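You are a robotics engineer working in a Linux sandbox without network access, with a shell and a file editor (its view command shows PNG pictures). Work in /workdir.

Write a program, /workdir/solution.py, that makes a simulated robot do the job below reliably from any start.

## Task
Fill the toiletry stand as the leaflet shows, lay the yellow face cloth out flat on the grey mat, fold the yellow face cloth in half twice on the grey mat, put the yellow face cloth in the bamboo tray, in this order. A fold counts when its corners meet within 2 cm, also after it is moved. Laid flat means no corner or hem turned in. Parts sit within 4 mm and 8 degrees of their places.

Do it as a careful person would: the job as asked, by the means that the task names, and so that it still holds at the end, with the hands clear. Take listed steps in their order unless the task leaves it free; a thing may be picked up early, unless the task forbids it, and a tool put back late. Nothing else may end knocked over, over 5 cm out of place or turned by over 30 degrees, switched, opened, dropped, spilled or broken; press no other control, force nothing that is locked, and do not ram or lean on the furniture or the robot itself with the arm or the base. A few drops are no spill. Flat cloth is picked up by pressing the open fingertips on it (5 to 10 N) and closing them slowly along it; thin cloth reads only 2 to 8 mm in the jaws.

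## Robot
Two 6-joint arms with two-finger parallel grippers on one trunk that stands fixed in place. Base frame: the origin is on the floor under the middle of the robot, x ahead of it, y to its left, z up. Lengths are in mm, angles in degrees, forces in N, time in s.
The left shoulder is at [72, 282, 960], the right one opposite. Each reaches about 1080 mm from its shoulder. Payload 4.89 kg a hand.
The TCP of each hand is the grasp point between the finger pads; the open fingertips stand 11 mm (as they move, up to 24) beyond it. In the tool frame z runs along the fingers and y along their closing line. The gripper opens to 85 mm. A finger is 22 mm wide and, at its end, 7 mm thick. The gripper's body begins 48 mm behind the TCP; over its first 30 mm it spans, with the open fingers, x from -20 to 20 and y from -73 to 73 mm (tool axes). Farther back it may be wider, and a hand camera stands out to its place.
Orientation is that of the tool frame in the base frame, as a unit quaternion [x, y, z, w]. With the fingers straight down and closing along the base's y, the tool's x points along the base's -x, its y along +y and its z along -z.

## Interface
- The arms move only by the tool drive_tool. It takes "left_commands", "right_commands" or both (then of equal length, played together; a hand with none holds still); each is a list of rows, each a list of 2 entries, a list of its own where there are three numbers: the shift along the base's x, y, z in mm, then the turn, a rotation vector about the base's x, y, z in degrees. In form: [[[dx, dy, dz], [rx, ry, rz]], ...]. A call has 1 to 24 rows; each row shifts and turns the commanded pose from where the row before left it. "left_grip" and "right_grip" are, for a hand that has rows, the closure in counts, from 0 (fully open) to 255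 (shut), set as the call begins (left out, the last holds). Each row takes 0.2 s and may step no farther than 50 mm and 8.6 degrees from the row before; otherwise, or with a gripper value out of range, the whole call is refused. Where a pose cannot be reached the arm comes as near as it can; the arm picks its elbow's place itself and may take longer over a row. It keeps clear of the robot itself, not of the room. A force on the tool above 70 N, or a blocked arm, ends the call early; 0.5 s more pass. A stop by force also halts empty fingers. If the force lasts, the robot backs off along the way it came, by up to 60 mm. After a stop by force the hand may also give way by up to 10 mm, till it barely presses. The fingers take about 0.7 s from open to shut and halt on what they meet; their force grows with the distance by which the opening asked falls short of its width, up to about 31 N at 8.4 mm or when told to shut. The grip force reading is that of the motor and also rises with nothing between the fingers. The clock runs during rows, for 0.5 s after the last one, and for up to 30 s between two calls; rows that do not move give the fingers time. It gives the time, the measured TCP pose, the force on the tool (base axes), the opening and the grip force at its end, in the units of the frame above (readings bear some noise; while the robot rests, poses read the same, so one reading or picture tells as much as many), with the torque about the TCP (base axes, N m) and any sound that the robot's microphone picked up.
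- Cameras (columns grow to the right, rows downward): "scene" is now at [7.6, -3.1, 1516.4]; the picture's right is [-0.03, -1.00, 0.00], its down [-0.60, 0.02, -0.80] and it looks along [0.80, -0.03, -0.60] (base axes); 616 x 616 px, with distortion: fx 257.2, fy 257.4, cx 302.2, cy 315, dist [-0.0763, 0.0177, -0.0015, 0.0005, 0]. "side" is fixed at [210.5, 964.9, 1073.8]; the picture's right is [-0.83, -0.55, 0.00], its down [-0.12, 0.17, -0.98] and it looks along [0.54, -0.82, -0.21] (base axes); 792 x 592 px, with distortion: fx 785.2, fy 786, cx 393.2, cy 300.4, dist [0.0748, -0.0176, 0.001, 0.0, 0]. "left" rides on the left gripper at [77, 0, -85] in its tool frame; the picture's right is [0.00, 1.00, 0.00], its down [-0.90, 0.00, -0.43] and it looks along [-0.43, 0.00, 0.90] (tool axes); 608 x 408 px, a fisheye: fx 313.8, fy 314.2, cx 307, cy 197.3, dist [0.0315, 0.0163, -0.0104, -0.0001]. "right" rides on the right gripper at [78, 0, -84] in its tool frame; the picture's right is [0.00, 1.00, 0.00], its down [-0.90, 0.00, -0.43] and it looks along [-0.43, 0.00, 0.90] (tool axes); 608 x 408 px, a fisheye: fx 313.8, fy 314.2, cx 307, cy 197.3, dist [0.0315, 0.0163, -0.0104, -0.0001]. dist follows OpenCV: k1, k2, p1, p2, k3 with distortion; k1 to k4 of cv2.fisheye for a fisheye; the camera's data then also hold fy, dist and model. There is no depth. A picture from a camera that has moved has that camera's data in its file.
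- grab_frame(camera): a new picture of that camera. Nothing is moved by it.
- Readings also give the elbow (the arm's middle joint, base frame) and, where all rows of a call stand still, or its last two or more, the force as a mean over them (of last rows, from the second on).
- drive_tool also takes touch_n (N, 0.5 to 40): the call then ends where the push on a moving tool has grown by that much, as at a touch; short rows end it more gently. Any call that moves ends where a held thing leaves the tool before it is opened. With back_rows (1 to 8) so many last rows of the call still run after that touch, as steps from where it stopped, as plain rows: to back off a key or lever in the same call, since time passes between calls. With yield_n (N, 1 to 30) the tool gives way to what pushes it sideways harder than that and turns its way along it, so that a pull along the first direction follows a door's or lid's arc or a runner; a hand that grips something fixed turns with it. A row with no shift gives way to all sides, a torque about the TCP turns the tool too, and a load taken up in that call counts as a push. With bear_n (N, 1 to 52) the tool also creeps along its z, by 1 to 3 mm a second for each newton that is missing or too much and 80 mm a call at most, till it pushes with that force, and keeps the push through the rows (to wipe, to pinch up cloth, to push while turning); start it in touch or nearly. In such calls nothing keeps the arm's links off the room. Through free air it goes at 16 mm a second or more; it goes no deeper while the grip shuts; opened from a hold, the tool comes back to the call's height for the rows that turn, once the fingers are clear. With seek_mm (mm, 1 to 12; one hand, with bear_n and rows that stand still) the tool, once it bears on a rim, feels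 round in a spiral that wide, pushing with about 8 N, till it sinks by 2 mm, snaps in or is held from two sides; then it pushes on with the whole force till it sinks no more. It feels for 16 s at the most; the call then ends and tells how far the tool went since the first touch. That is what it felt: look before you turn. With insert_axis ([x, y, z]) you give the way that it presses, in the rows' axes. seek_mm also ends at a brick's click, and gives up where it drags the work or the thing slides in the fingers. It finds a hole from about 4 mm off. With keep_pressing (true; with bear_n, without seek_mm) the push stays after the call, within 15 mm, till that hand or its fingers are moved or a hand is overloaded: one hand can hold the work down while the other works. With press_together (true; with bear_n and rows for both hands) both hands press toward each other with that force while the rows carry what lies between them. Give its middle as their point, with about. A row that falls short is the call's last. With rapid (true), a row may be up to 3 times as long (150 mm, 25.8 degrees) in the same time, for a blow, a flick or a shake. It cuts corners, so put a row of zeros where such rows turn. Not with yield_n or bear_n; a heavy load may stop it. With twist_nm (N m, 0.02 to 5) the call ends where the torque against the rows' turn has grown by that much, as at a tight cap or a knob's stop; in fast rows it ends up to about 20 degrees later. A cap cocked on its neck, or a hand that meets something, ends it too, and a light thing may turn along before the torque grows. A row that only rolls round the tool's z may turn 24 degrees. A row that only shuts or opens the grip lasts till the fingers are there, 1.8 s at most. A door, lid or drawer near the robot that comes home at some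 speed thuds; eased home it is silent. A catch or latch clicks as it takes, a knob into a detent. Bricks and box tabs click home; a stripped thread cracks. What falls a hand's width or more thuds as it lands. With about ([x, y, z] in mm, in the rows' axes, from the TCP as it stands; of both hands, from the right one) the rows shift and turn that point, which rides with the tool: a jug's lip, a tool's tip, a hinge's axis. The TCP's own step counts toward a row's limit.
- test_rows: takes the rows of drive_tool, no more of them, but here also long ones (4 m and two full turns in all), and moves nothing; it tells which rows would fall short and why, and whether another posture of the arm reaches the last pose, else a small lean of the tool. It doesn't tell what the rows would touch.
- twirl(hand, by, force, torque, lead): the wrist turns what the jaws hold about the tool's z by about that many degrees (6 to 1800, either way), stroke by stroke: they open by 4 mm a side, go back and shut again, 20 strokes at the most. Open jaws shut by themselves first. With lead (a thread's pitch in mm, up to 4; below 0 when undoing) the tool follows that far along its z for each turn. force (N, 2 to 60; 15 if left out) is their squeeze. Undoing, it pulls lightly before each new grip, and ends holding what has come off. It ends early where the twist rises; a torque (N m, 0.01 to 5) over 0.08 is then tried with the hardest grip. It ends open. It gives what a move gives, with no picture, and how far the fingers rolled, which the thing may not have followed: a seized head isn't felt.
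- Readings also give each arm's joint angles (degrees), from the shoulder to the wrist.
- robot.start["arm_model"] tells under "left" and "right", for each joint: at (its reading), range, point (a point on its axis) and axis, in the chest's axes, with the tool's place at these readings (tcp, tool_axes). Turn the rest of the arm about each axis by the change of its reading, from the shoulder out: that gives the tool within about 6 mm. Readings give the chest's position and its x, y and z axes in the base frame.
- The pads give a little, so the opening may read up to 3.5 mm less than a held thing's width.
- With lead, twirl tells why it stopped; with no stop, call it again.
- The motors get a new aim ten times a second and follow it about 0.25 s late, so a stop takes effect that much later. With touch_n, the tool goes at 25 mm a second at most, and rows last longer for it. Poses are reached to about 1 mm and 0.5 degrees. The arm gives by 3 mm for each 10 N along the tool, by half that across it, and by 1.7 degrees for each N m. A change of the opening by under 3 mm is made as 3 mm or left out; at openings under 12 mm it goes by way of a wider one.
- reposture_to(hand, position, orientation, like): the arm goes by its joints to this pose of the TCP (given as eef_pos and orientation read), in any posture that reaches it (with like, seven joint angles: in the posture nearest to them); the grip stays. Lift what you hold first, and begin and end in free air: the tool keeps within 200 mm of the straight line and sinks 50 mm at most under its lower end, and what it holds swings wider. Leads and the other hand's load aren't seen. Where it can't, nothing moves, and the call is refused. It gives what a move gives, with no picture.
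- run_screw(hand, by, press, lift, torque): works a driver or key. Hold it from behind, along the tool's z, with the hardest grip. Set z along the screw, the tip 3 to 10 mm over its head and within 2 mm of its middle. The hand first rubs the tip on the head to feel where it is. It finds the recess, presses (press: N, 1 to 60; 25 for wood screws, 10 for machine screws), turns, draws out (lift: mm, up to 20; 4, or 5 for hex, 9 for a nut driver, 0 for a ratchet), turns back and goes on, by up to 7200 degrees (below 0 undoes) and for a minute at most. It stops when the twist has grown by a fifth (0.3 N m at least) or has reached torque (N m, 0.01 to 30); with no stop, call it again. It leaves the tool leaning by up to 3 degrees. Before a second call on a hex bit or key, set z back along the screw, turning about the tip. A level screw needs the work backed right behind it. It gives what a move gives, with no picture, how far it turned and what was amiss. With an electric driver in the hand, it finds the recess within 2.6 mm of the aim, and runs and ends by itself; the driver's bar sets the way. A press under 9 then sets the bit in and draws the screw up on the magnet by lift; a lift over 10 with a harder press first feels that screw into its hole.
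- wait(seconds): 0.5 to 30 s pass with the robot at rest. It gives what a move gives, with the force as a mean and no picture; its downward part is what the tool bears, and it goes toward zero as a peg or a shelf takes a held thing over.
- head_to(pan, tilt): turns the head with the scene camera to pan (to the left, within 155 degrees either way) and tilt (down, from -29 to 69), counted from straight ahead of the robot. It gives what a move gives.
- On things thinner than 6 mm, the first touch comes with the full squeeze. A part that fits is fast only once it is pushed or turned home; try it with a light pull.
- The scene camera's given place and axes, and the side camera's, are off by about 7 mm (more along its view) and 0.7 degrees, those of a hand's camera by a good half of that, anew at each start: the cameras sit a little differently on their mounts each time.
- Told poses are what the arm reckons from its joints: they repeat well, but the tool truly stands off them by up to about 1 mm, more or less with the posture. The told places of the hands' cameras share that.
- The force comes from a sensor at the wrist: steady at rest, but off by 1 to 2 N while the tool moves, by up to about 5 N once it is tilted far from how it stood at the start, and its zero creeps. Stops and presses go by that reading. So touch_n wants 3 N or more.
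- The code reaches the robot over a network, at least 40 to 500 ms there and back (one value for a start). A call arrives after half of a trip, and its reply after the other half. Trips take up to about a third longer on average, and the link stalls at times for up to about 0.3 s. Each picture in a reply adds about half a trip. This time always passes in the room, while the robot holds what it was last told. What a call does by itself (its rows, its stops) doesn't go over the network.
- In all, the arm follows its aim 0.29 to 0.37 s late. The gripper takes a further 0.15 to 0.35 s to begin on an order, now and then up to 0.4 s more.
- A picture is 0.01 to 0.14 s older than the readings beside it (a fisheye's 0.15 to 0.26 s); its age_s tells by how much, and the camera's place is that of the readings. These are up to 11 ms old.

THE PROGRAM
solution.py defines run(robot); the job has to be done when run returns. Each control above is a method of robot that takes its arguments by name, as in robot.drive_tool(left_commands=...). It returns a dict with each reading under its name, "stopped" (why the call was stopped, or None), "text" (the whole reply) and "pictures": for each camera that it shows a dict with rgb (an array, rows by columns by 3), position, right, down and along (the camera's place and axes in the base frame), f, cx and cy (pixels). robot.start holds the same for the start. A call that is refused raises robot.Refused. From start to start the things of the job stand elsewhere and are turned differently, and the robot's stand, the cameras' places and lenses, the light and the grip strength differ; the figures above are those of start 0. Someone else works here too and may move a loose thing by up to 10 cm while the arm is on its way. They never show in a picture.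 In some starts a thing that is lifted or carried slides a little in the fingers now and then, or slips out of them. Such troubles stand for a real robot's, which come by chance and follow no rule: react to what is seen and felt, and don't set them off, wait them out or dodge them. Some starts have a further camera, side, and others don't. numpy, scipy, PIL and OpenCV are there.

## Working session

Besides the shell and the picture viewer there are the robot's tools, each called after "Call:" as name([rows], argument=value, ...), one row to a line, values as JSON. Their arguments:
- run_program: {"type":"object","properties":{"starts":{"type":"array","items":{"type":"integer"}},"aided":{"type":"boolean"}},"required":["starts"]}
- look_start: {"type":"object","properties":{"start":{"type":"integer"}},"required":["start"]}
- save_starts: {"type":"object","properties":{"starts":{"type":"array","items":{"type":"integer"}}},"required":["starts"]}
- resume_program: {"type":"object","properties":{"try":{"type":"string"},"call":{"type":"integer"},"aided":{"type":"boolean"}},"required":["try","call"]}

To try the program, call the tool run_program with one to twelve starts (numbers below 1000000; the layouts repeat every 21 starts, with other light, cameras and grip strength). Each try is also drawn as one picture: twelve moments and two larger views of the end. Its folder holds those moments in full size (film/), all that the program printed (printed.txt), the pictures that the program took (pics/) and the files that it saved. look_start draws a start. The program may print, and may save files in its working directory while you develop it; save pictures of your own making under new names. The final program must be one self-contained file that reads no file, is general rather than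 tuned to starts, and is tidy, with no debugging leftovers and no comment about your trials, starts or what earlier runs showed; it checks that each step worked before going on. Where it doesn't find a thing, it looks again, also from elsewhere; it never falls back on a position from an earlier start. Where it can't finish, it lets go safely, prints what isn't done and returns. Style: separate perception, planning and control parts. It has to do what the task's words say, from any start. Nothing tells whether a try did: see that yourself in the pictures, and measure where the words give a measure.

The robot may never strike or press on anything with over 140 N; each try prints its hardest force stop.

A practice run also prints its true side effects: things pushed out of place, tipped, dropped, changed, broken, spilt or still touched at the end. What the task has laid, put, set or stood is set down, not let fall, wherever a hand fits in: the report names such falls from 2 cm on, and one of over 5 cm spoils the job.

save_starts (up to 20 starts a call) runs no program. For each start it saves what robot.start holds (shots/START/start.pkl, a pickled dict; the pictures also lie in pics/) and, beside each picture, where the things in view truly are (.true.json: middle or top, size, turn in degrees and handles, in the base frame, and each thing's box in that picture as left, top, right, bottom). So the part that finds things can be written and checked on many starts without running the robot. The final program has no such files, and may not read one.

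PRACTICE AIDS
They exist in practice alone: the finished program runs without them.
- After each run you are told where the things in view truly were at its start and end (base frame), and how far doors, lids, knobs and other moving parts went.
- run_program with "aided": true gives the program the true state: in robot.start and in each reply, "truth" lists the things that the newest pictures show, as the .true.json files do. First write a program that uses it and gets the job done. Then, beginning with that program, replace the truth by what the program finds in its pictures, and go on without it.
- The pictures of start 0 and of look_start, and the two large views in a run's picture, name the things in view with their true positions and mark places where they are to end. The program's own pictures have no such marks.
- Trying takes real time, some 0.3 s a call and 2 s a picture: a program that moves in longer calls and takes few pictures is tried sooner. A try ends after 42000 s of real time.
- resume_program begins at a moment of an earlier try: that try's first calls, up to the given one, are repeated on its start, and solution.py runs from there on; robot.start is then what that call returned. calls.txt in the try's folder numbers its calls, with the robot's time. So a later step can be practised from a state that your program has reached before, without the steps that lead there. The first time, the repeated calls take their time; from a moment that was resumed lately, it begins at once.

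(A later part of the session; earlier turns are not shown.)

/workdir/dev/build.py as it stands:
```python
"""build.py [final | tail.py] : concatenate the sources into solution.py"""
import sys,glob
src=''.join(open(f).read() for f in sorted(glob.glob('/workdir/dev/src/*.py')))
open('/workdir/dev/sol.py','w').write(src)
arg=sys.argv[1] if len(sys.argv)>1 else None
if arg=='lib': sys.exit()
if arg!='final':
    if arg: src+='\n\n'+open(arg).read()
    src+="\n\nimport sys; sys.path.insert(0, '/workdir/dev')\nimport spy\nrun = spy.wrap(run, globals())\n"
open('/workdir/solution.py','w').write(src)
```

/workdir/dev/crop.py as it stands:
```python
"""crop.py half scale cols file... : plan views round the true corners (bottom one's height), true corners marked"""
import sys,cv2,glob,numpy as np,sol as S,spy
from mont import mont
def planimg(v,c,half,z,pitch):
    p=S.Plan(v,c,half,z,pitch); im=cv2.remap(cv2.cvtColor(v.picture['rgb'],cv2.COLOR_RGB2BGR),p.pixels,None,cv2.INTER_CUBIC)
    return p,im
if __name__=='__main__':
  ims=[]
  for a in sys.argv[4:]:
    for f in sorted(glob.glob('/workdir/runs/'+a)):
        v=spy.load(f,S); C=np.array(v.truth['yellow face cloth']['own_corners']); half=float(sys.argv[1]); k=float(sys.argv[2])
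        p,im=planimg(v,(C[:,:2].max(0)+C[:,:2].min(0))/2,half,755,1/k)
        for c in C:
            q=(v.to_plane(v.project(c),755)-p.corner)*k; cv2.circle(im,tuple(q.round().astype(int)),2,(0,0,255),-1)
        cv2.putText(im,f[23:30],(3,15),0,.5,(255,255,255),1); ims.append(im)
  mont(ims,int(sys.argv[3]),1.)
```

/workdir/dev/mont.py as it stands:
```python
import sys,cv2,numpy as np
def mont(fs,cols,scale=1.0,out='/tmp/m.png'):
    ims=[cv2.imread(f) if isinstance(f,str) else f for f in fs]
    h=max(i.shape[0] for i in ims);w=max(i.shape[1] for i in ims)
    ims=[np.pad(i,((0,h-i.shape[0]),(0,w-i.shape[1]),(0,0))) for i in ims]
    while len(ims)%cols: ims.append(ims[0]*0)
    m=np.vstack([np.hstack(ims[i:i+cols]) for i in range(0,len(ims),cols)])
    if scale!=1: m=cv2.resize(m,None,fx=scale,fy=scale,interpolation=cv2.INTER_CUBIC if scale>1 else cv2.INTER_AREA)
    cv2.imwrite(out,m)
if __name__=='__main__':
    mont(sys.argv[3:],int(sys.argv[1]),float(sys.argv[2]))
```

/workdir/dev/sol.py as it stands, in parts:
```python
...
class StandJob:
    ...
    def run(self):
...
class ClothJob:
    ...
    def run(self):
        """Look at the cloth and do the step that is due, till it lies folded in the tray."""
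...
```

```bash
cd /workdir/dev; cat src/22_parts.py src/52_stand.py
```

```text
# ------------------------------------------------------------------------------------------------------
# The parts, the stand and the tray
# ------------------------------------------------------------------------------------------------------

UPRIGHT, UPSIDE_DOWN = 8.0, 160.0   # the most that an upright part seems to lean, and the least for an upturned one
WEAKEST_EDGE, GOOD_FIT = 0.05, 0.6
FAIR_MATCH, GOOD_MATCH, SURE_MATCH = 0.3, 0.5, 0.75


def silhouette_edges(view, clear, body, reach):
    """For each solid of the body: the edges near its silhouette, as edges_between gives them."""
    silhouettes, edges = [view.project(solid) for solid in body.solids], []
    reach = reach * view.scale_at(body.middle)
    image = view.likeness(SOAP.colour) if body.part is SOAP else view.rgb  # a dark gap rings the soap in its dish
    for i, silhouette in enumerate(silhouettes):
        rim, normals = along_hull(silhouette, 32 if i else 64)
        for in_front in silhouettes[i + 1:]:
            visible = beyond_hull(in_front, rim) > reach / 2
            rim, normals = rim[visible], normals[visible]
        edges.append(edges_between(image, clear, rim - normals * reach, rim + normals * reach))
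    return edges


def match(view, clear, body):
    """From 0 to 1: how well the picture agrees with the body, in its outline and in its colour."""
    scale, shares = view.scale_at(body.middle), []
    for solid, (pixels, steps) in zip(body.solids, silhouette_edges(view, clear, body, max(2.2, 4 / scale))):
        agreeing = (np.abs(beyond_hull(view.project(solid), pixels)) < 1.2 + 0.5 * scale) & (steps > WEAKEST_EDGE)
        shares.append(agreeing.sum() / max(np.isfinite(steps).sum(), 0.4 * len(steps), 1))
    coloured = (view.likeness(body.part.colour) > 0.5) & (clear > 0.5)
    inside = view.shadow_of(body.solids[:1], 0) & ~view.shadow_of(body.solids[1:], 0) & (clear > 0.5)
    around = view.shadow_of(body.solids, int(8 * scale) + 2) & ~view.shadow_of(body.solids, int(1.5 * scale) + 1)
    filled = (coloured & inside).sum() / max(inside.sum(), 1)
    spilt = (coloured & around).sum() / max(around.sum(), 1)
    return float(np.mean(shares) * min(1.0, filled / 0.25) * (1 - spilt))


def fit_body(view, clear, body, shifts, turns=(), reaches=(6, 4, 2.5)):
    """Move a body till its silhouette lies on the picture's edges.
    shifts are vectors and turns are rotation vectors, each as long as that motion is likely to be."""
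    shifts, turns = np.reshape(shifts, (-1, 3)), np.reshape(turns, (-1, 3))
    scale, solids = view.scale_at(body.middle), [solid - body.middle for solid in body.solids]

    def motion(values):
        turn = Rotation.from_rotvec(values[len(shifts):] @ turns, degrees=True)
        return body.middle + values[:len(shifts)] @ shifts, turn

    def moved(values):
        place, turn = motion(values)
        return replace(body, foot=place + turn.apply(body.foot - body.middle), axis=turn.apply(body.axis))

    def misfit(values, seen):
        place, turn = motion(values)
        return np.concatenate([beyond_hull(view.project(place + turn.apply(solid)), pixels) / scale
                               for solid, pixels in zip(solids, seen)] + [0.4 * values])

    values = np.zeros(len(shifts) + len(turns))
    for reach in reaches:
        seen = [pixels[step > WEAKEST_EDGE] for pixels, step in silhouette_edges(view, clear, moved(values), reach)]
        values = least_squares(misfit, values, args=(seen,), loss="cauchy", f_scale=reach / 5, ftol=1e-3).x
    return moved(values)


def spots_of(view, part, area):
    """Pixels in the middle of patches that have the part's colour and about its size, and are not grain in pale wood."""
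    z = area.z + part.profile[-1][0] * 0.75
    plan = Plan(view, area.centre, area.size.max() / 2, z, pitch=3.0)
    patch = plan.of(view.likeness(part.colour) * view.clear > 0.5)
    score = cv2.GaussianBlur(patch, (0, 0), part.radius / 6) - cv2.GaussianBlur(patch, (0, 0), part.radius / 1.5)
    on_wood = cv2.GaussianBlur(plan.of(view.likeness("bamboo") > 0.5), (0, 0), 10) > 0.4
    peaks = (score > 0.15) & (score == cv2.dilate(score, disc(6))) & (area.outside_by(plan.points) < 0) & ~on_wood
    return plan.pixels[peaks][np.argsort(-score[peaks])][:6]


def guesses_at(view, part, spot, z):
    """The part on a level surface behind a pixel: upright, on its side along the patch of its colour, or upturned."""
    body_height = part.profile[-1][0]
    for share in (0.75, 0.55, 0.95):
        yield standing(part, view.to_plane(spot, z + body_height * share), z)
    plan = Plan(view, view.to_plane(spot, z + part.radius), body_height, z + part.radius)
    patch = plan.points[plan.of(view.likeness(part.colour) * view.clear) > 0.5]
    if part.height > 2 * part.radius and len(patch) > 10:
        middle, direction = line_through(patch)
        for axis in at_height([direction, -direction], 0):
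            yield Body(part, at_height(middle, z + part.radius) - axis * body_height / 2, axis)
    if part is DISH:
        yield Body(part, at_height(view.to_plane(spot, z + body_height / 2), z + body_height), -UP)


def guesses_on(view, part, spot, stand):
    """The part in a hole of the stand or on top of it, if the pixel shows a place there."""
    for hole in STAND_PARTS if part is not SOAP else [SOAP]:
        body = seated(part, stand).moved(at_height((hole.hole - part.hole) * stand.axes[0], 0))
        if norm(view.project(body.middle) - spot) < 30 * view.scale_at(body.middle):
            yield body
    yield from (body for body in guesses_at(view, part, spot, stand.z) if stand.outside_by(body.middle) < 5)


def fit_resting(view, clear, body):
    """fit_body, by the motions that leave the body resting on a level surface."""
    return fit_body(view, clear, body, 10 * np.eye(3)[:2], 20 * UP if body.tilt > 45 else ())


def find_part(view, part, area, stand=None):
    """The part within an area, or None, and how well it matches. It may lie or lean, but more likely stands."""
    def rated(body):
        return body, match(view, view.clear, body) - 0.1 * (body.tilt > UPRIGHT)

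    found = [(None, 0.0)]
    for spot in spots_of(view, part, area):
        guesses = chain(guesses_at(view, part, spot, area.z), guesses_on(view, part, spot, stand) if stand else ())
        found += [rated(fit_resting(view, view.clear, guess)) for guess in guesses]
        if max(quality for _, quality in found) > SURE_MATCH:
            break
    body, quality = max(found, key=lambda option: option[1])
    if body and quality < SURE_MATCH:
        leaning, better = rated(fit_body(view, view.clear, body, 10 * np.eye(3), 20 * np.eye(3), reaches=(9, 6, 4, 2.5)))
        if better > quality + 0.1 and leaning.axis @ body.axis < np.cos(np.radians(UPRIGHT)):
            body, quality = leaning, better
    return (body if quality > GOOD_MATCH else None), quality


def find_again(view, body, others=()):
    """The body once more, near where it is thought to rest, or None."""
    clear, away = view.clear_of(others), at_height(unit(body.foot[:2] - view.origin[:2]), 0)
    fits = [fit_resting(view, clear, body.moved(shift * away)) for shift in (0, -5, 5)]
    found = max(fits, key=lambda fit: match(view, clear, fit))
    return found if match(view, clear, found) > GOOD_MATCH else None


def find_in_hand(view, body):
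    """The held body, at another place only if it clearly is not where it was thought to be; or None."""
    slides = sorted(np.arange(-6, body.part.height - body.part.tip_height, 6), key=abs)
    fits = [fit_body(view, view.clear, body.moved(-slide * UP), np.diag([0.5, 0.5, 8]), reaches=(4, 2.5))
            for slide in slides]
    matches = [match(view, view.clear, fit) - 0.05 * (norm(fit.foot - body.foot) > 4) for fit in fits]
    found = fits[int(np.argmax(matches))]
    if max(matches) < GOOD_MATCH:
        return None
    return found if norm(found.foot - body.foot) > 4 else body


def find_seated(view, part, stand, others=()):
    """The part if it sits in its place in the stand, else None."""
    clear, place = view.clear_of(others), seated(part, stand)
    found = fit_body(view, clear, place, 3 * np.eye(3)[:2], reaches=(3.5, 2.5))
    least_match, farthest = (FAIR_MATCH, 4.0) if part is SOAP else (GOOD_MATCH, 2.5)
    return found if match(view, clear, found) > least_match and norm(found.foot - place.foot) < farthest else None


def box_points(rect, height):
    """Points on the top and bottom rims of a box whose top is the rectangle."""
    rim = rect.rim(2, share=1.0)[0]
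    return np.concatenate([at_height(rim, rect.z), at_height(rim, rect.z - height)])


def fit_box(view, likeness, clear, rect, height, holes=(), focus=None, reaches=(9, 5, 3)):
    """Move a box on the table till its outline lies on the edges of its colour and its holes, given as
    (place along it, radius), lie on dark discs. What is near the focus counts most.
    Gives the box and the share of the visible edges that agree with it."""
    darkness, arc = -np.log(view.lightness + 6), np.arange(-110, 111, 7.5)
    near_rims = [heading(arc + bearing(view.origin[:2] - rect.to_base([place, 0]))) for place, _ in holes]

    def outline(box):
        return view.to_plane(view.project(box_points(box, height)), box.z)

    def misfit(values, rim, discs):
        box = replace(rect, centre=values[:2], yaw=values[2])
        errors = [beyond_hull(outline(box), rim) - values[3]]
        errors += [norm(box.to_local(disc) - [place, 0], axis=1) - radius - values[4]
                   for disc, (place, radius) in zip(discs, holes)]
        return np.concatenate(errors)

    def weighted(values, rim, discs):
        points = np.concatenate([rim, *discs])
        weight = 1 if focus is None else 0.3 + np.exp(-(norm(points - focus, axis=1) / 60) ** 2)
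        drift = values - [*rect.centre, rect.yaw, 0, 0]
        return np.concatenate([misfit(values, rim, discs) * weight, drift * [0.02, 0.02, 0.05, 1, 1]])

    values, box = np.array([*rect.centre, rect.yaw, 0, 0]), rect
    for reach in reaches:
        edges = [view.level_edges(likeness, clear, *along_hull(outline(box), 120), box.z, reach)]
        edges += [view.level_edges(darkness, clear, box.to_base([place, 0]) + radius * ring, ring, box.z, reach)
                  for (place, radius), ring in zip(holes, near_rims)]
        rim, *discs = [view.to_plane(pixels[fall > 0.15], box.z) for pixels, fall in edges]
        values = least_squares(weighted, values, args=(rim, discs), loss="cauchy", f_scale=reach / 6).x
        box = replace(rect, centre=values[:2], yaw=values[2])
    visible = sum(np.isfinite(fall).sum() for _, fall in edges)
    return box, float((np.abs(misfit(values, rim, discs)) < 1.5).sum() / max(visible, 50))


def fit_stand(view, stand, filled, bodies, focus=None):
    """The stand near where it is thought to be, and how well it fits. filled are the parts that are in it."""
    holes = [(part.hole, part.profile[0][1] + 1.2) for part in STAND_PARTS if part not in filled]
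    clear = view.clear_of(list(bodies) + [seated(part, stand) for part in filled])
    return fit_box(view, view.likeness("walnut"), clear, stand, STAND_HEIGHT, holes, focus)


def boxes_of(view, likeness, area, size, height):
    """Rough places of boxes of this size and colour, with their length along their first axis."""
    plan = Plan(view, area.centre, area.size.max() / 2, area.z + height, pitch=2.0)
    patches = cv2.morphologyEx(opened(plan.of(likeness * view.clear) > 0.5, 1), cv2.MORPH_CLOSE, disc(3))
    for outline in plan.outlines(patches)[:4]:
        rect = enclosing_rect(outline, area.z + height)
        if rect.size[1] > 1.3 * rect.size[0]:
            rect = enclosing_rect(outline, rect.z, 90)
        if np.all(np.abs(rect.size - size - 8) < 28):
            yield replace(rect, size=size)


def find_stand(view, area, filled):
    """The stand, with its first axis toward the mug's hole, or None."""
    best, best_fit = None, 0.55
    wood = np.max([view.likeness(name) for name in ["walnut"] + [part.colour for part in filled if part.cap]], axis=0)
    for rect in boxes_of(view, wood, area, STAND_SIZE, STAND_HEIGHT):
        for turn in (0, 180):
            stand, _ = fit_stand(view, replace(rect, yaw=rect.yaw + turn), filled, ())
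            stand, fit = fit_stand(view, stand, filled, ())
            fit += 0.05 * sum(find_seated(view, part, stand) is not None for part in filled)
            if fit > best_fit:
                best, best_fit = stand, fit
    return best


def find_tray(view, area):
    """The tray's rim, or None."""
    wood = np.max([view.likeness(name) for name in ("bamboo", "walnut", "orange")], axis=0)
    wood *= view.yellowness < CLOTH_YELLOWNESS
    for rect in boxes_of(view, wood, area, TRAY_SIZE, TRAY_HEIGHT):
        tray, fit = fit_box(view, wood, view.clear, rect, TRAY_HEIGHT)
        if fit > 0.4:
            return tray
    return None


class StandJob:
    """Puts the parts in the stand in the leaflet's order."""

    HAND = "left"
    TURNS = (0, 0, 60, -60, 0, 30, -30, 90, -90, 0)   # of the hand in each attempt, to see the part from other sides
    LOOKOUTS = ((-110, 330, 360), (0, 400, 360), (-120, 440, 250), (70, 440, 250), (70, 240, 250), (-120, 240, 250),
                (-110, 10, 375), (-30, 600, 300))

    def __init__(self, place):
        self.place, self.arms = place, place.arms
        self.area = place.region(45, 320, (540, 1000))
        self.safe_height = place.table_z + 170
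        self.stand, self.filled, self.loose = None, [], {}
        self.held, self.turn = None, 0

    def run(self):
        self.search(LEAFLET_ORDER)
        for part in LEAFLET_ORDER:
            if not any(self.transfer(part, turn) for turn in self.TURNS):
                raise Trouble(f"the {part.name} does not get into the stand")
            self.filled.append(part)
            del self.loose[part]
        self.arms.travel({self.HAND: parking_pose(self.HAND)}, self.safe_height)

    def others(self, part):
        return ([body for other, body in self.loose.items() if other is not part]
                + [seated(other, self.stand) for other in self.filled])

    def view_from(self, pose, opening=FULL_OPENING):
        self.arms.travel({self.HAND: pose}, self.safe_height, opening)
        return self.arms.look(self.HAND)

    def search(self, parts):
        """Look over the table, from as many places as it takes to find the stand and these parts."""
        stand, matches = None, {}
        for count, lookout in enumerate(self.LOOKOUTS, 1):
            view = self.view_from(self.place.above_mat(*lookout))
            stand = stand or find_stand(view, self.area, self.filled)
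            for part in parts:
                body, quality = find_part(view, part, self.area, stand)
                if body and quality > matches.get(part, 0):
                    self.loose[part], matches[part] = body, quality
            if stand and len(matches) == len(parts) and count >= 2:
                self.stand = stand
                return
        raise Trouble("not to be seen: " + ", ".join(["the stand"] * (not stand)
                                                     + [f"the {p.name}" for p in parts if p not in matches]))

    def plan(self, body):
        goal = seated(body.part, self.stand)
        return plan_transfer(self.HAND, body, goal, self.others(body.part), self.stand, self.turn)

    def inspect(self, part):
        """Look at a part and its neighbours from above it. Gives the part, or None if it is not there."""
        if part not in self.loose:
            self.search([part])
        place = self.loose[part].middle
        view = self.view_from(self.plan(standing(part, place, self.place.table_z)).grasp.up(115))
        for other, body in list(self.loose.items()):
            if norm(body.middle - place) < 200:
                near = Rect(body.middle[:2], 0.0, np.array([270.0, 270.0]), self.place.level_at(body.middle))
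                seen, quality = find_part(view, other, near, self.stand)
                if seen and (other is part or quality > SURE_MATCH):
                    self.loose[other] = seen
                elif other is part:
                    del self.loose[part]
                    return None
        return self.loose[part]

    def stand_up(self, body):
        """Take a part that lies or leans, and set it down on the mat, upright if the hand can turn it so far."""
        spot = self.place.above_mat(-50, 40, 0).pos
        grasp, opening, goal = plan_righting(self.HAND, body, spot, self.others(body.part), self.stand)
        self.arms.travel({self.HAND: grasp.up(60)}, self.safe_height, opening)
        self.arms.go(self.HAND, grasp, step=5, touch_n=6, settle=1)
        self.arms.set_opening([self.HAND], 0)
        if self.holds(body.part) and not self.arms.travel({self.HAND: goal.up(35)}, self.safe_height + 20):
            self.arms.go(self.HAND, goal.up(-15), step=3, touch_n=4)
            self.loose[body.part] = body.carried(grasp, goal)
        self.let_go(body.part)

    def transfer(self, part, turn):
        """One attempt to get a part into its place. Says whether it is there."""
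        self.turn = turn
        body = self.inspect(part)
        if body is None:
            return False
        if body.tilt > UPRIGHT:
            self.stand_up(body)
            return False
        if norm(body.foot - seated(part, self.stand).foot) < 3:
            return True
        transfer = self.plan(body)
        inserted = self.take(body, transfer) and self.carry(transfer) and self.insert(transfer.place_yaw)
        if self.held and not inserted:
            self.put_back(body, transfer.grasp.yaw)
        self.let_go(part)
        if inserted and self.is_seated(part):
            return True
        del self.loose[part]
        return False

    def holds(self, part):
        narrowest = min(radius for _, radius in part.profile + part.cap)
        return 2 * narrowest - 6 < self.arms.opening(self.HAND) < 2 * part.radius + 4

    def take(self, body, transfer):
        """Grasp the part. Says whether it is between the fingers."""
        view = self.view_from(transfer.grasp.up(60), transfer.opening)
        seen = find_again(view, body, self.others(body.part))
        if seen is None or norm(seen.foot - body.foot) > 8:
            return False
        grasp = transfer.grasp.moved(seen.foot - body.foot)
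        if self.arms.go(self.HAND, grasp.up(55), grasp, step=5, touch_n=8, settle=1):
            return False
        self.arms.set_opening([self.HAND], 0)
        self.held = seen if self.holds(body.part) else None
        return self.held is not None

    def move_held(self, foot, yaw, **options):
        """Take the held part's foot to a place. Says whether the part is still held."""
        if self.held:
            before = self.arms.pose(self.HAND)
            self.arms.go(self.HAND, placing_pose(before, self.held, foot, yaw), **options)
            self.held = self.held.carried(before, self.arms.pose(self.HAND)) if self.holds(self.held.part) else None
        return self.held is not None

    def move_and_watch(self, foot, yaw, **options):
        """move_held through free air, then look how the part sits.
        Gives the view, or None if the part is lost, held up on the way or has slid down in the fingers."""
        if not self.move_held(foot, yaw, step=22, settle=2, **options):
            return None
        view = self.arms.look(self.HAND)
        seen = find_in_hand(view, self.held)
        self.held = seen or self.held
        return view if seen and norm(seen.foot[:2] - foot[:2]) < 12 and seen.foot[2] > foot[2] - 12 else None

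    def carry(self, transfer):
        """Bring the held part just over its place, and find the stand anew from there. Says whether that worked."""
        part, yaw = self.held.part, transfer.place_yaw
        goal = seated(part, self.stand)
        lifted, brink, over = plan_part_way(self.arms.pose(self.HAND), self.held, goal, yaw, self.others(part), self.stand)
        if not (self.move_and_watch(lifted, transfer.grasp.yaw) and self.move_and_watch(brink, yaw, touch_n=4)):
            return False
        for foot in (over, goal.foot + UP * (part.sinks + 20)):
            view = self.move_and_watch(foot, yaw, touch_n=4)
            if view is None:
                return False
            stand, fit = fit_stand(view, self.stand, self.filled, [self.held], goal.foot[:2])
            if fit < GOOD_FIT:
                return False
        self.stand = stand
        return True

    def insert(self, yaw):
        """Lower the part into its hole; where it lands on the rim, try a little to the side. Says whether it sank in."""
        part = self.held.part
        seat = seated(part, self.stand).foot
        for offset in tap_offsets():
            goal = seat + at_height(offset, 0)
            for _ in range(2):
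                self.move_held(goal + UP * (part.sinks + 6), yaw, settle=1)
            if not self.move_held(goal - 8 * UP, yaw, step=2.5, touch_n=4):
                return False
            if self.held.foot[2] > seat[2] + 3:
                before = self.arms.pose(self.HAND)
                self.arms.bear([self.HAND], 10, rows=8, yield_n=2)
                self.held = self.held.carried(before, self.arms.pose(self.HAND))
            if self.held.foot[2] < seat[2] + part.sinks / 2:
                self.move_held(at_height(self.held.foot, seat[2] - 8), yaw, step=2.5, touch_n=4)
                return True
            if not self.move_and_watch(at_height(self.held.foot, seat[2] + part.sinks + 20), yaw):
                return False
        return False

    def put_back(self, origin, yaw):
        """Set the held part down where it stood, allowing for its hanging lower than is thought."""
        pose = self.arms.pose(self.HAND)
        halts = (self.held.foot, pose.yaw), (origin.foot, yaw)
        height = carry_height(pose, self.held, halts, self.others(origin.part), self.stand) + origin.part.height / 2
        self.move_held(at_height(self.held.foot, height), pose.yaw, step=22)
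        self.move_held(at_height(origin.foot, height), yaw, step=22, settle=1)
        self.move_held(origin.foot - 10 * UP, yaw, step=5, touch_n=4)

    def let_go(self, part):
        """Open the fingers a little and rise clear."""
        self.arms.set_opening([self.HAND], max(release_opening(part), self.arms.opening(self.HAND)))
        self.held, pose = None, self.arms.pose(self.HAND)
        self.arms.go(self.HAND, pose.up(40), pose.at(at_height(pose.pos, max(self.safe_height, pose.pos[2] + 40))),
                     step=25, settle=2)

    def is_seated(self, part):
        view = self.arms.look(self.HAND)
        self.stand, _ = fit_stand(view, self.stand, self.filled + [part], (), seated(part, self.stand).foot[:2])
        in_front = [body for body in self.others(part) if body.part.hole < part.hole]
        return find_seated(view, part, self.stand, in_front) is not None
```

```bash
cd /workdir/dev; cat seq.py; python3 seq.py 089 2>&1 | cut -c1-900
```

```text
"""seq.py run_start first count cols : overhead views of the cloth in order"""
import sys,cv2,glob,numpy as np,sol as S,spy
from mont import mont
from crop import planimg
fs=sorted(glob.glob(f'/workdir/runs/{sys.argv[1]}/v*_locate_cloth.pkl'),key=lambda f:int(f.split('/v')[1].split('_')[0]))
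ims=[]
for f in fs:
    n=int(f.split('/v')[1].split('_')[0])
    if n<int(sys.argv[2]) or len(ims)>=int(sys.argv[3]): continue
    v=spy.load(f,S); p,im=planimg(v,v.mat.centre,230,746,2.4); im=np.ascontiguousarray(im.transpose(1,0,2)[::-1,::-1]); cv2.putText(im,str(n),(3,12),0,.45,(0,0,255),1); ims.append(im)
mont(ims,int(sys.argv[4]),1.)
Traceback (most recent call last):
  File "/workdir/dev/seq.py", line 11, in <module>
    mont(ims,int(sys.argv[4]),1.)
                 ~~~~~~~~^^^
IndexError: list index out of range
```

```bash
cd /workdir/dev; cat > story.py <<'E'
"""story.py run... : one letter per step"""
import sys,glob,re
for r in sys.argv[1:]:
  for d in sorted(glob.glob('/workdir/runs/%03d_*'%int(r))):
    T=open(d+'/log.txt').read().split('look left locate_cloth')[1:]; out=''
    for t in T:
        if 'plan_carry' in t: k='T'
        elif 'plan_push' in t: k='P'
        elif 'plan_second_fold' in t: k='2'
        elif 'plan_first_fold' in t: k='1'
        elif 'plan_second_tip Pinch' in t: k='U'
        elif 'plan_unfurling' in t: k='u'
        elif 'plan_stretching' in t: k='s'
        elif 'plan_middle' in t: k='m'
        elif 'pinch' in t: k='x'
        else: k='.'
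        out+=k
    print(d[14:],len(T),out)
E
python3 story.py 89 79 78 77 76 75 74 2>/dev/null
```

```text
089_start1015 5 Us12T
089_start1028 34 Us1sssUs12TuUsssUss1ss1ss12TuUs12T
089_start1031 6 Uss12T
089_start1045 6 Uss12T
089_start1049 60 Us1ssxUsss1s1sxsUss12TUUUsssUs1sxsUss1sxsUs12TUss12TUuUss12T
089_start1055 26 UsssUss1sxxUssUs12TUxUs12T
089_start1070 6 Uxs12T
089_start1073 5 Us12T
089_start1084 40 UuUsssUs12U.s12uUsssU.Us12PuxxuUsssUs12T
089_start1098 14 Us12PuuuUss12T
089_start1103 27 Uss12TuUs12TuUs12TUsssUs12T
089_start1133 19 Us12TUsUs12TUUss12T
```

```bash
cd /workdir/dev; python3 build.py final; cp ../solution.py final_090.py; python3 -c "import ast;ast.parse(open('/workdir/solution.py').read())"; grep -n "spy\|open(" ../solution.py; wc -l ../solution.py
```

```text
2112 ../solution.py
```

Call:
run_program(starts=[124,125,126,127,128,129,130,131,132,133,134,135])

```text
start 124: the program ran to its end; ended at 124 s after 58 calls; force stops 0; side effects: none; picture: runs/090_start124/film.png
truly, at the start (base frame, mm): toiletry stand middle [775.0, 260.0, 751.0], turned -89.0 degrees; footed soap dish middle [667.0, 360.0, 756.0], turned 22.0 degrees; shampoo bottle middle [966.0, 477.0, 782.0], turned -62.0 degrees; shower gel bottle middle [807.0, 360.0, 782.0], turned -14.0 degrees; lotion bottle middle [625.0, 465.0, 782.0], turned 27.0 degrees; tooth mug middle [1027.0, 393.0, 777.0], turned 39.0 degrees; round guest soap middle [815.0, 480.0, 750.0], turned 106.0 degrees; yellow face cloth middle [1031.0, -323.0, 758.0], its own corners [[1094.0, -231.0, 743.0], [1067.0, -380.0, 743.0], [1029.0, -425.0, 743.0], [923.0, -237.0, 748.0]], 34% lying open; grey mat top [785.0, 0.0, 743.0], turned -90.0 degrees; bamboo tray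 top [708.0, -342.0, 746.0], turned -82.0 degrees; bamboo tray middle [708.0, -342.0, 753.0], turned -82.0 degrees
truly, at the end (base frame, mm): toiletry stand middle [775.0, 260.0, 751.0], turned -89.0 degrees; footed soap dish middle [667.0, 360.0, 756.0], turned 22.0 degrees; shampoo bottle middle [966.0, 477.0, 782.0], turned -62.0 degrees; shower gel bottle middle [807.0, 360.0, 782.0], turned -14.0 degrees; lotion bottle middle [625.0, 465.0, 782.0], turned 27.0 degrees; tooth mug middle [1120.0, 408.0, 778.0], turned 37.0 degrees; round guest soap middle [815.0, 480.0, 750.0], turned 106.0 degrees; yellow face cloth middle [1031.0, -323.0, 758.0], its own corners [[1094.0, -231.0, 743.0], [1067.0, -380.0, 743.0], [1029.0, -425.0, 743.0], [923.0, -237.0, 748.0]], 34% lying open; grey mat top [785.0, 0.0, 743.0], turned -90.0 degrees; bamboo tray top [708.0, -342.0, 746.0], turned -82.0 degrees; bamboo tray middle [708.0, -342.0, 753.0], turned -82.0 degrees
Stopped: not to be seen: the mug. Not done: fill the toiletry stand; lay the cloth flat, fold it twice and put it in the tray.

start 125: the program ran to its end; ended at 2143 s after 856 calls; force stops 0; side effects: none; picture: runs/090_start125/film.png
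truly, at the start (base frame, mm): toiletry stand middle [804.0, 148.0, 751.0], turned -90.0 degrees; footed soap dish middle [974.0, 314.0, 756.0], turned -1.0 degrees; shampoo bottle middle [791.0, 328.0, 782.0], turned 156.0 degrees; shower gel bottle middle [907.0, 258.0, 782.0], turned -115.0 degrees; lotion bottle middle [847.0, 447.0, 782.0], turned -177.0 degrees; tooth mug middle [657.0, 257.0, 777.0], turned -37.0 degrees; round guest soap middle [671.0, 398.0, 750.0], turned 36.0 degrees; yellow face cloth middle [1030.0, -380.0, 758.0], its own corners [[1092.0, -291.0, 743.0], [1073.0, -434.0, 743.0], [1035.0, -485.0, 743.0], [912.0, -299.0, 748.0]], 34% lying open; grey mat top [785.0, -100.0, 743.0], turned -90.0 degrees; bamboo tray top [716.0, -412.0, 746.0], turned -97.0 degrees; bamboo tray middle [716.0, -412.0, 753.0], turned -97.0 degrees
truly, at the end (base frame, mm): toiletry stand middle [804.0, 148.0, 751.0], turned -90.0 degrees; footed soap dish middle [689.0, 149.0, 762.0], turned -18.0 degrees; shampoo bottle middle [755.0, 148.0, 788.0], turned 143.0 degrees; shower gel bottle middle [809.0, 148.0, 788.0], turned -124.0 degrees; lotion bottle middle [863.0, 147.0, 788.0], turned 162.0 degrees; tooth mug middle [925.0, 148.0, 783.0], turned -39.0 degrees; round guest soap middle [689.0, 148.0, 782.0], turned 15.0 degrees; yellow face cloth middle [715.0, -414.0, 758.0], its own corners [[635.0, -475.0, 761.0], [637.0, -460.0, 768.0], [637.0, -468.0, 749.0], [638.0, -470.0, 755.0]], 27% lying open; grey mat top [785.0, -100.0, 743.0], turned -90.0 degrees; bamboo tray top [716.0, -412.0, 746.0], turned -97.0 degrees; bamboo tray middle [716.0, -412.0, 753.0], turned -97.0 degrees
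Done: the stand is filled, and the folded cloth lies in the tray.

start 126: the program ran to its end; ended at 959 s after 392 calls; force stops 0; side effects: none; picture: runs/090_start126/film.png
truly, at the start (base frame, mm): toiletry stand middle [830.0, 246.0, 751.0], turned -95.0 degrees; footed soap dish middle [700.0, 412.0, 756.0], turned -83.0 degrees; shampoo bottle middle [920.0, 478.0, 782.0], turned 65.0 degrees; shower gel bottle middle [847.0, 354.0, 782.0], turned -103.0 degrees; lotion bottle middle [626.0, 459.0, 782.0], turned -79.0 degrees; tooth mug middle [962.0, 366.0, 777.0], turned 63.0 degrees; round guest soap middle [826.0, 516.0, 750.0], turned 36.0 degrees; yellow face cloth middle [991.0, -355.0, 758.0], its own corners [[1059.0, -271.0, 743.0], [1026.0, -414.0, 743.0], [986.0, -458.0, 743.0], [886.0, -264.0, 748.0]], 35% lying open; grey mat top [785.0, 0.0, 743.0], turned -90.0 degrees; bamboo tray top [736.0, -317.0, 746.0], turned -89.0 degrees; bamboo tray middle [736.0, -317.0, 753.0], turned -89.0 degrees
truly, at the end (base frame, mm): toiletry stand middle [830.0, 246.0, 751.0], turned -96.0 degrees; footed soap dish middle [715.0, 257.0, 762.0], turned -90.0 degrees; shampoo bottle middle [780.0, 252.0, 788.0], turned 48.0 degrees; shower gel bottle middle [835.0, 246.0, 788.0], turned -111.0 degrees; lotion bottle middle [889.0, 241.0, 788.0], turned -88.0 degrees; tooth mug middle [950.0, 235.0, 783.0], turned 55.0 degrees; round guest soap middle [716.0, 258.0, 782.0], turned 15.0 degrees; yellow face cloth middle [736.0, -317.0, 758.0], its own corners [[672.0, -378.0, 776.0], [667.0, -390.0, 760.0], [669.0, -390.0, 754.0], [667.0, -374.0, 749.0]], 26% lying open; grey mat top [785.0, 0.0, 743.0], turned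 -90.0 degrees; bamboo tray top [736.0, -317.0, 746.0], turned -89.0 degrees
Done: the stand is filled, and the folded cloth lies in the tray.

start 127: the program ran to its end; ended at 640 s after 283 calls; force stops 0; side effects: none; picture: runs/090_start127/film.png
truly, at the start (base frame, mm): toiletry stand middle [757.0, 157.0, 751.0], turned -87.0 degrees; footed soap dish middle [707.0, 274.0, 756.0], turned 126.0 degrees; shampoo bottle middle [1044.0, 295.0, 782.0], turned 138.0 degrees; shower gel bottle middle [699.0, 401.0, 782.0], turned 0.0 degrees; lotion bottle middle [876.0, 294.0, 782.0], turned -134.0 degrees; tooth mug middle [790.0, 422.0, 777.0], turned -33.0 degrees; round guest soap middle [614.0, 294.0, 750.0], turned 41.0 degrees; yellow face cloth middle [980.0, -471.0, 758.0], its own corners [[1070.0, -406.0, 743.0], [1003.0, -538.0, 743.0], [949.0, -569.0, 743.0], [898.0, -352.0, 747.0]], 36% lying open; grey mat top [785.0, -100.0, 743.0], turned -90.0 degrees; bamboo tray top [731.0, -418.0, 746.0], turned -83.0 degrees; bamboo tray middle [731.0, -418.0, 753.0], turned -83.0 degrees
truly, at the end (base frame, mm): toiletry stand middle [757.0, 157.0, 751.0], turned -87.0 degrees; footed soap dish middle [641.0, 151.0, 762.0], turned 113.0 degrees; shampoo bottle middle [708.0, 154.0, 788.0], turned 117.0 degrees; shower gel bottle middle [762.0, 156.0, 788.0], turned -19.0 degrees; lotion bottle middle [816.0, 159.0, 788.0], turned -144.0 degrees; tooth mug middle [879.0, 161.0, 783.0], turned -56.0 degrees; round guest soap middle [642.0, 151.0, 782.0], turned 28.0 degrees; yellow face cloth middle [726.0, -414.0, 758.0], its own corners [[670.0, -484.0, 772.0], [671.0, -498.0, 759.0], [672.0, -492.0, 754.0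], [667.0, -484.0, 750.0]], 27% lying open; grey mat top [785.0, -100.0, 743.0], turned -90.0 degrees; bamboo tray top [731.0, -418.0, 746.0], turned -83.0 degrees; bamboo tray middle [731.0, -418.0, 753.0], turned -83.0 degrees
Done: the stand is filled, and the folded cloth lies in the tray.

start 128: the program ran to its end; ended at 607 s after 282 calls; force stops 0; side effects: none; picture: runs/090_start128/film.png
truly, at the start (base frame, mm): toiletry stand middle [785.0, 250.0, 751.0], turned -90.0 degrees; footed soap dish middle [639.0, 353.0, 756.0], turned -101.0 degrees; shampoo bottle middle [831.0, 325.0, 782.0], turned -151.0 degrees; shower gel bottle middle [943.0, 424.0, 782.0], turned 72.0 degrees; lotion bottle middle [854.0, 404.0, 782.0], turned -142.0 degrees; tooth mug middle [939.0, 341.0, 777.0], turned 2.0 degrees; round guest soap middle [683.0, 554.0, 750.0], turned 155.0 degrees; yellow face cloth middle [991.0, -328.0, 760.0], its own corners [[1052.0, -236.0, 743.0], [1046.0, -376.0, 743.0], [1014.0, -432.0, 743.0], [871.0, -253.0, 748.0]], 36% lying open; grey mat top [785.0, 0.0, 743.0], turned -90.0 degrees; bamboo tray top [709.0, -328.0, 746.0], turned -90.0 degrees; bamboo tray middle [709.0, -328.0, 753.0], turned -90.0 degrees
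truly, at the end (base frame, mm): toiletry stand middle [785.0, 250.0, 751.0], turned -90.0 degrees; footed soap dish middle [670.0, 251.0, 762.0], turned -50.0 degrees; shampoo bottle middle [736.0, 250.0, 788.0], turned -98.0 degrees; shower gel bottle middle [790.0, 251.0, 788.0], turned 59.0 degrees; lotion bottle middle [844.0, 250.0, 788.0], turned 177.0 degrees; tooth mug middle [906.0, 250.0, 783.0], turned 41.0 degrees; round guest soap middle [670.0, 250.0, 782.0], turned 126.0 degrees; yellow face cloth middle [705.0, -327.0, 758.0], its own corners [[641.0, -390.0, 774.0], [641.0, -402.0, 760.0], [643.0, -401.0, 754.0], [638.0, -388.0, 750.0]], 27% lying open; grey mat top [785.0, 0.0, 743.0], turned -90.0 degrees; bamboo tray top [709.0, -328.0, 746.0], turned -90.0 degrees; bamboo tray middle [709.0, -328.0, 753.0], turned -90.0 degrees
Done: the stand is filled, and the folded cloth lies in the tray.

start 129: the program ran to its end; ended at 825 s after 330 calls; force stops 0; side effects: none; picture: runs/090_start129/film.png
truly, at the start (base frame, mm): toiletry stand middle [830.0, 259.0, 751.0], turned -92.0 degrees; footed soap dish middle [657.0, 424.0, 756.0], turned 131.0 degrees; shampoo bottle middle [660.0, 340.0, 782.0], turned -54.0 degrees; shower gel bottle middle [830.0, 439.0, 782.0], turned 71.0 degrees; lotion bottle middle [958.0, 441.0, 782.0], turned 173.0 degrees; tooth mug middle [756.0, 391.0, 777.0], turned -58.0 degrees; round guest soap middle [765.0, 519.0, 750.0], turned -3.0 degrees; yellow face cloth middle [961.0, -360.0, 758.0], its own corners [[1036.0, -285.0, 743.0], [993.0, -421.0, 745.0], [951.0, -463.0, 743.0], [859.0, -261.0, 748.0]], 36% lying open; grey mat top [785.0, 0.0, 743.0], turned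 -90.0 degrees; bamboo tray top [733.0, -318.0, 746.0], turned -84.0 degrees; bamboo tray middle [733.0, -318.0, 753.0], turned -84.0 degrees
truly, at the end (base frame, mm): toiletry stand middle [830.0, 259.0, 751.0], turned -92.0 degrees; footed soap dish middle [716.0, 264.0, 762.0], turned 117.0 degrees; shampoo bottle middle [781.0, 261.0, 788.0], turned -44.0 degrees; shower gel bottle middle [834.0, 259.0, 788.0], turned 59.0 degrees; lotion bottle middle [890.0, 258.0, 788.0], turned 160.0 degrees; tooth mug middle [951.0, 255.0, 783.0], turned -66.0 degrees; round guest soap middle [715.0, 264.0, 782.0], turned -26.0 degrees; yellow face cloth middle [727.0, -316.0, 760.0], its own corners [[672.0, -397.0, 761.0], [671.0, -386.0, 767.0], [672.0, -385.0, 749.0], [672.0, -396.0, 755.0]], 27% lying open; grey mat top [785.0, 0.0, 743.0], turned -90.0 degrees; bamboo tray top [733.0, -318.0, 746.0], turned -84.0 degrees
Done: the stand is filled, and the folded cloth lies in the tray.

start 130: the program ran to its end; ended at 669 s after 270 calls; force stops 0; side effects: none; picture: runs/090_start130/film.png
truly, at the start (base frame, mm): toiletry stand middle [808.0, 251.0, 751.0], turned -95.0 degrees; footed soap dish middle [869.0, 351.0, 756.0], turned 171.0 degrees; shampoo bottle middle [688.0, 528.0, 782.0], turned 43.0 degrees; shower gel bottle middle [725.0, 375.0, 782.0], turned -121.0 degrees; lotion bottle middle [899.0, 435.0, 782.0], turned -98.0 degrees; tooth mug middle [822.0, 510.0, 777.0], turned -132.0 degrees; round guest soap middle [655.0, 433.0, 750.0], turned -22.0 degrees; yellow face cloth middle [1021.0, -300.0, 757.0], its own corners [[1083.0, -207.0, 743.0], [1063.0, -355.0, 743.0], [1021.0, -406.0, 743.0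], [907.0, -212.0, 748.0]], 37% lying open; grey mat top [785.0, 0.0, 743.0], turned -90.0 degrees; bamboo tray top [720.0, -321.0, 746.0], turned -81.0 degrees; bamboo tray middle [720.0, -321.0, 753.0], turned -81.0 degrees
truly, at the end (base frame, mm): toiletry stand middle [808.0, 251.0, 751.0], turned -96.0 degrees; footed soap dish middle [694.0, 264.0, 762.0], turned 161.0 degrees; shampoo bottle middle [759.0, 257.0, 788.0], turned 21.0 degrees; shower gel bottle middle [813.0, 251.0, 788.0], turned -130.0 degrees; lotion bottle middle [867.0, 245.0, 788.0], turned -114.0 degrees; tooth mug middle [929.0, 240.0, 783.0], turned -152.0 degrees; round guest soap middle [695.0, 263.0, 782.0], turned -36.0 degrees; yellow face cloth middle [719.0, -318.0, 758.0], its own corners [[666.0, -388.0, 776.0], [665.0, -402.0, 759.0], [665.0, -399.0, 754.0], [661.0, -391.0, 749.0]], 27% lying open; grey mat top [785.0, 0.0, 743.0], turned -90.0 degrees; bamboo tray top [720.0, -321.0, 746.0], turned -81.0 degrees; bamboo tray middle [720.0, -321.0, 753.0], turned -81.0 degrees
Done: the stand is filled, and the folded cloth lies in the tray.

start 131: the program ran to its end; ended at 597 s after 282 calls; force stops 0; side effects: none; picture: runs/090_start131/film.png
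truly, at the start (base frame, mm): toiletry stand middle [798.0, 211.0, 751.0], turned -89.0 degrees; footed soap dish middle [642.0, 312.0, 756.0], turned -130.0 degrees; shampoo bottle middle [808.0, 333.0, 782.0], turned 121.0 degrees; shower gel bottle middle [888.0, 358.0, 782.0], turned -159.0 degrees; lotion bottle middle [759.0, 449.0, 782.0], turned -153.0 degrees; tooth mug middle [738.0, 301.0, 777.0], turned -23.0 degrees; round guest soap middle [690.0, 407.0, 750.0], turned -71.0 degrees; yellow face cloth middle [1001.0, -354.0, 757.0], its own corners [[1084.0, -278.0, 743.0], [1029.0, -418.0, 743.0], [979.0, -457.0, 743.0], [920.0, -240.0, 747.0]], 36% lying open; grey mat top [785.0, -50.0, 743.0], turned -90.0 degrees; bamboo tray top [724.0, -410.0, 746.0], turned -85.0 degrees; bamboo tray middle [724.0, -410.0, 753.0], turned -85.0 degrees
truly, at the end (base frame, mm): toiletry stand middle [798.0, 211.0, 751.0], turned -89.0 degrees; footed soap dish middle [683.0, 210.0, 762.0], turned -138.0 degrees; shampoo bottle middle [748.0, 210.0, 788.0], turned 111.0 degrees; shower gel bottle middle [802.0, 211.0, 788.0], turned -171.0 degrees; lotion bottle middle [858.0, 212.0, 788.0], turned -171.0 degrees; tooth mug middle [920.0, 212.0, 783.0], turned 5.0 degrees; round guest soap middle [684.0, 209.0, 782.0], turned -91.0 degrees; yellow face cloth middle [724.0, -410.0, 758.0], its own corners [[661.0, -475.0, 774.0], [661.0, -488.0, 758.0], [666.0, -488.0, 754.0], [661.0, -472.0, 749.0]], 27% lying open; grey mat top [785.0, -50.0, 743.0], turned -90.0 degrees; bamboo tray top [724.0, -410.0, 746.0], turned -85.0 degrees; bamboo tray middle [724.0, -410.0, 753.0], turned -85.0 degrees
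Done: the stand is filled, and the folded cloth lies in the tray.

start 132: the program ran to its end; ended at 567 s after 271 calls; force stops 0; side effects: none; picture: runs/090_start132/film.png
truly, at the start (base frame, mm): toiletry stand middle [782.0, 245.0, 751.0], turned -91.0 degrees; footed soap dish middle [877.0, 377.0, 756.0], turned 0.0 degrees; shampoo bottle middle [887.0, 547.0, 782.0], turned 13.0 degrees; shower gel bottle middle [980.0, 262.0, 782.0], turned 54.0 degrees; lotion bottle middle [711.0, 334.0, 782.0], turned -162.0 degrees; tooth mug middle [802.0, 368.0, 777.0], turned -6.0 degrees; round guest soap middle [814.0, 521.0, 750.0], turned -1.0 degrees; yellow face cloth middle [984.0, -329.0, 760.0], its own corners [[1045.0, -236.0, 743.0], [1036.0, -377.0, 743.0], [1005.0, -432.0, 743.0], [865.0, -254.0, 748.0]], 36% lying open; grey mat top [785.0, 0.0, 743.0], turned -90.0 degrees; bamboo tray top [712.0, -332.0, 746.0], turned -93.0 degrees; bamboo tray middle [712.0, -332.0, 753.0], turned -93.0 degrees
truly, at the end (base frame, mm): toiletry stand middle [782.0, 245.0, 751.0], turned -91.0 degrees; footed soap dish middle [668.0, 246.0, 762.0], turned -12.0 degrees; shampoo bottle middle [733.0, 245.0, 788.0], turned -9.0 degrees; shower gel bottle middle [787.0, 245.0, 788.0], turned 50.0 degrees; lotion bottle middle [841.0, 244.0, 788.0], turned -168.0 degrees; tooth mug middle [902.0, 243.0, 783.0], turned -13.0 degrees; round guest soap middle [667.0, 246.0, 782.0], turned -31.0 degrees; yellow face cloth middle [714.0, -333.0, 758.0], its own corners [[640.0, -384.0, 769.0], [637.0, -398.0, 759.0], [641.0, -396.0, 754.0], [642.0, -385.0, 749.0]], 28% lying open; grey mat top [785.0, 0.0, 743.0], turned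 -90.0 degrees; bamboo tray top [712.0, -332.0, 746.0], turned -93.0 degrees; bamboo tray middle [712.0, -332.0, 753.0], turned -93.0 degrees
Done: the stand is filled, and the folded cloth lies in the tray.

start 133: the program ran to its end; ended at 953 s after 426 calls; force stops 0; side effects: none; picture: runs/090_start133/film.png
truly, at the start (base frame, mm): toiletry stand middle [804.0, 232.0, 751.0], turned -90.0 degrees; footed soap dish middle [676.0, 327.0, 756.0], turned -68.0 degrees; shampoo bottle middle [663.0, 450.0, 782.0], turned -62.0 degrees; shower gel bottle middle [953.0, 510.0, 782.0], turned 20.0 degrees; lotion bottle middle [804.0, 388.0, 782.0], turned 113.0 degrees; tooth mug middle [955.0, 427.0, 777.0], turned -175.0 degrees; round guest soap middle [981.0, 315.0, 750.0], turned 171.0 degrees; yellow face cloth middle [974.0, -349.0, 759.0], its own corners [[1036.0, -261.0, 743.0], [1017.0, -404.0, 743.0], [976.0, -454.0, 743.0], [857.0, -269.0, 748.0]], 35% lying open; grey mat top [785.0, 0.0, 743.0], turned -90.0 degrees; bamboo tray top [713.0, -356.0, 746.0], turned -87.0 degrees; bamboo tray middle [713.0, -356.0, 753.0], turned -87.0 degrees
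truly, at the end (base frame, mm): toiletry stand middle [804.0, 232.0, 751.0], turned -90.0 degrees; footed soap dish middle [689.0, 233.0, 762.0], turned -46.0 degrees; shampoo bottle middle [756.0, 232.0, 788.0], turned -80.0 degrees; shower gel bottle middle [810.0, 232.0, 788.0], turned 1.0 degrees; lotion bottle middle [864.0, 231.0, 788.0], turned 102.0 degrees; tooth mug middle [927.0, 231.0, 783.0], turned -143.0 degrees; round guest soap middle [690.0, 233.0, 782.0], turned 131.0 degrees; yellow face cloth middle [714.0, -357.0, 760.0], its own corners [[647.0, -432.0, 760.0], [655.0, -433.0, 756.0], [656.0, -425.0, 749.0], [646.0, -419.0, 771.0]], 27% lying open; grey mat top [785.0, 0.0, 743.0], turned -90.0 degrees; bamboo tray top [713.0, -356.0, 746.0], turned -87.0 degrees; bamboo tray middle [713.0, -356.0, 753.0], turned -87.0 degrees
Done: the stand is filled, and the folded cloth lies in the tray.

start 134: the program ran to its end; ended at 1112 s after 442 calls; force stops 0; side effects: none; picture: runs/090_start134/film.png
truly, at the start (base frame, mm): toiletry stand middle [794.0, 245.0, 751.0], turned -86.0 degrees; footed soap dish middle [729.0, 392.0, 756.0], turned -69.0 degrees; shampoo bottle middle [836.0, 382.0, 782.0], turned -71.0 degrees; shower gel bottle middle [783.0, 554.0, 782.0], turned 116.0 degrees; lotion bottle middle [964.0, 499.0, 782.0], turned -131.0 degrees; tooth mug middle [931.0, 383.0, 777.0], turned 141.0 degrees; round guest soap middle [721.0, 489.0, 750.0], turned 74.0 degrees; yellow face cloth middle [1015.0, -328.0, 759.0], its own corners [[1077.0, -239.0, 743.0], [1065.0, -377.0, 743.0], [1033.0, -432.0, 743.0], [897.0, -248.0, 748.0]], 36% lying open; grey mat top [785.0, 0.0, 743.0],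 turned -90.0 degrees; bamboo tray top [715.0, -334.0, 746.0], turned -88.0 degrees; bamboo tray middle [715.0, -334.0, 753.0], turned -88.0 degrees
truly, at the end (base frame, mm): toiletry stand middle [794.0, 245.0, 751.0], turned -86.0 degrees; footed soap dish middle [680.0, 238.0, 762.0], turned -83.0 degrees; shampoo bottle middle [745.0, 243.0, 788.0], turned -83.0 degrees; shower gel bottle middle [800.0, 246.0, 788.0], turned 93.0 degrees; lotion bottle middle [853.0, 249.0, 788.0], turned -147.0 degrees; tooth mug middle [916.0, 252.0, 783.0], turned 133.0 degrees; round guest soap middle [679.0, 238.0, 782.0], turned 59.0 degrees; yellow face cloth middle [712.0, -332.0, 758.0], its own corners [[649.0, -398.0, 749.0], [643.0, -391.0, 775.0], [645.0, -406.0, 756.0], [658.0, -407.0, 753.0]], 27% lying open; grey mat top [785.0, 0.0, 743.0], turned -90.0 degrees; bamboo tray top [715.0, -334.0, 746.0], turned -88.0 degrees; bamboo tray middle [715.0, -334.0, 753.0], turned -88.0 degrees
Done: the stand is filled, and the folded cloth lies in the tray.

start 135: the program ran to its end; ended at 950 s after 395 calls; force stops 0; side effects: none; picture: runs/090_start135/film.png
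truly, at the start (base frame, mm): toiletry stand middle [790.0, 154.0, 751.0], turned -95.0 degrees; footed soap dish middle [728.0, 443.0, 756.0], turned -119.0 degrees; shampoo bottle middle [641.0, 448.0, 782.0], turned -120.0 degrees; shower gel bottle middle [859.0, 279.0, 782.0], turned -11.0 degrees; lotion bottle middle [641.0, 253.0, 782.0], turned 53.0 degrees; tooth mug middle [933.0, 283.0, 777.0], turned -36.0 degrees; round guest soap middle [739.0, 309.0, 750.0], turned -74.0 degrees; yellow face cloth middle [1011.0, -400.0, 758.0], its own corners [[1074.0, -308.0, 743.0], [1048.0, -457.0, 744.0], [1012.0, -501.0, 743.0], [903.0, -314.0, 747.0]], 35% lying open; grey mat top [785.0, -100.0, 743.0], turned -90.0 degrees; bamboo tray top [699.0, -460.0, 746.0], turned -91.0 degrees; bamboo tray middle [699.0, -460.0, 753.0], turned -91.0 degrees
truly, at the end (base frame, mm): toiletry stand middle [790.0, 155.0, 751.0], turned -95.0 degrees; footed soap dish middle [675.0, 165.0, 762.0], turned -143.0 degrees; shampoo bottle middle [742.0, 160.0, 788.0], turned -144.0 degrees; shower gel bottle middle [795.0, 154.0, 788.0], turned -21.0 degrees; lotion bottle middle [849.0, 150.0, 788.0], turned 65.0 degrees; tooth mug middle [911.0, 145.0, 783.0], turned -46.0 degrees; round guest soap middle [676.0, 164.0, 782.0], turned -88.0 degrees; yellow face cloth middle [698.0, -458.0, 758.0], its own corners [[629.0, -516.0, 773.0], [631.0, -531.0, 759.0], [632.0, -526.0, 754.0], [630.0, -516.0, 749.0]], 27% lying open; grey mat top [785.0, -100.0, 743.0], turned -90.0 degrees; bamboo tray top [699.0, -460.0, 746.0], turned -91.0 degrees; bamboo tray middle [699.0, -460.0, 753.0], turned -91.0 degrees
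Done: the stand is filled, and the folded cloth lies in the tray.
```

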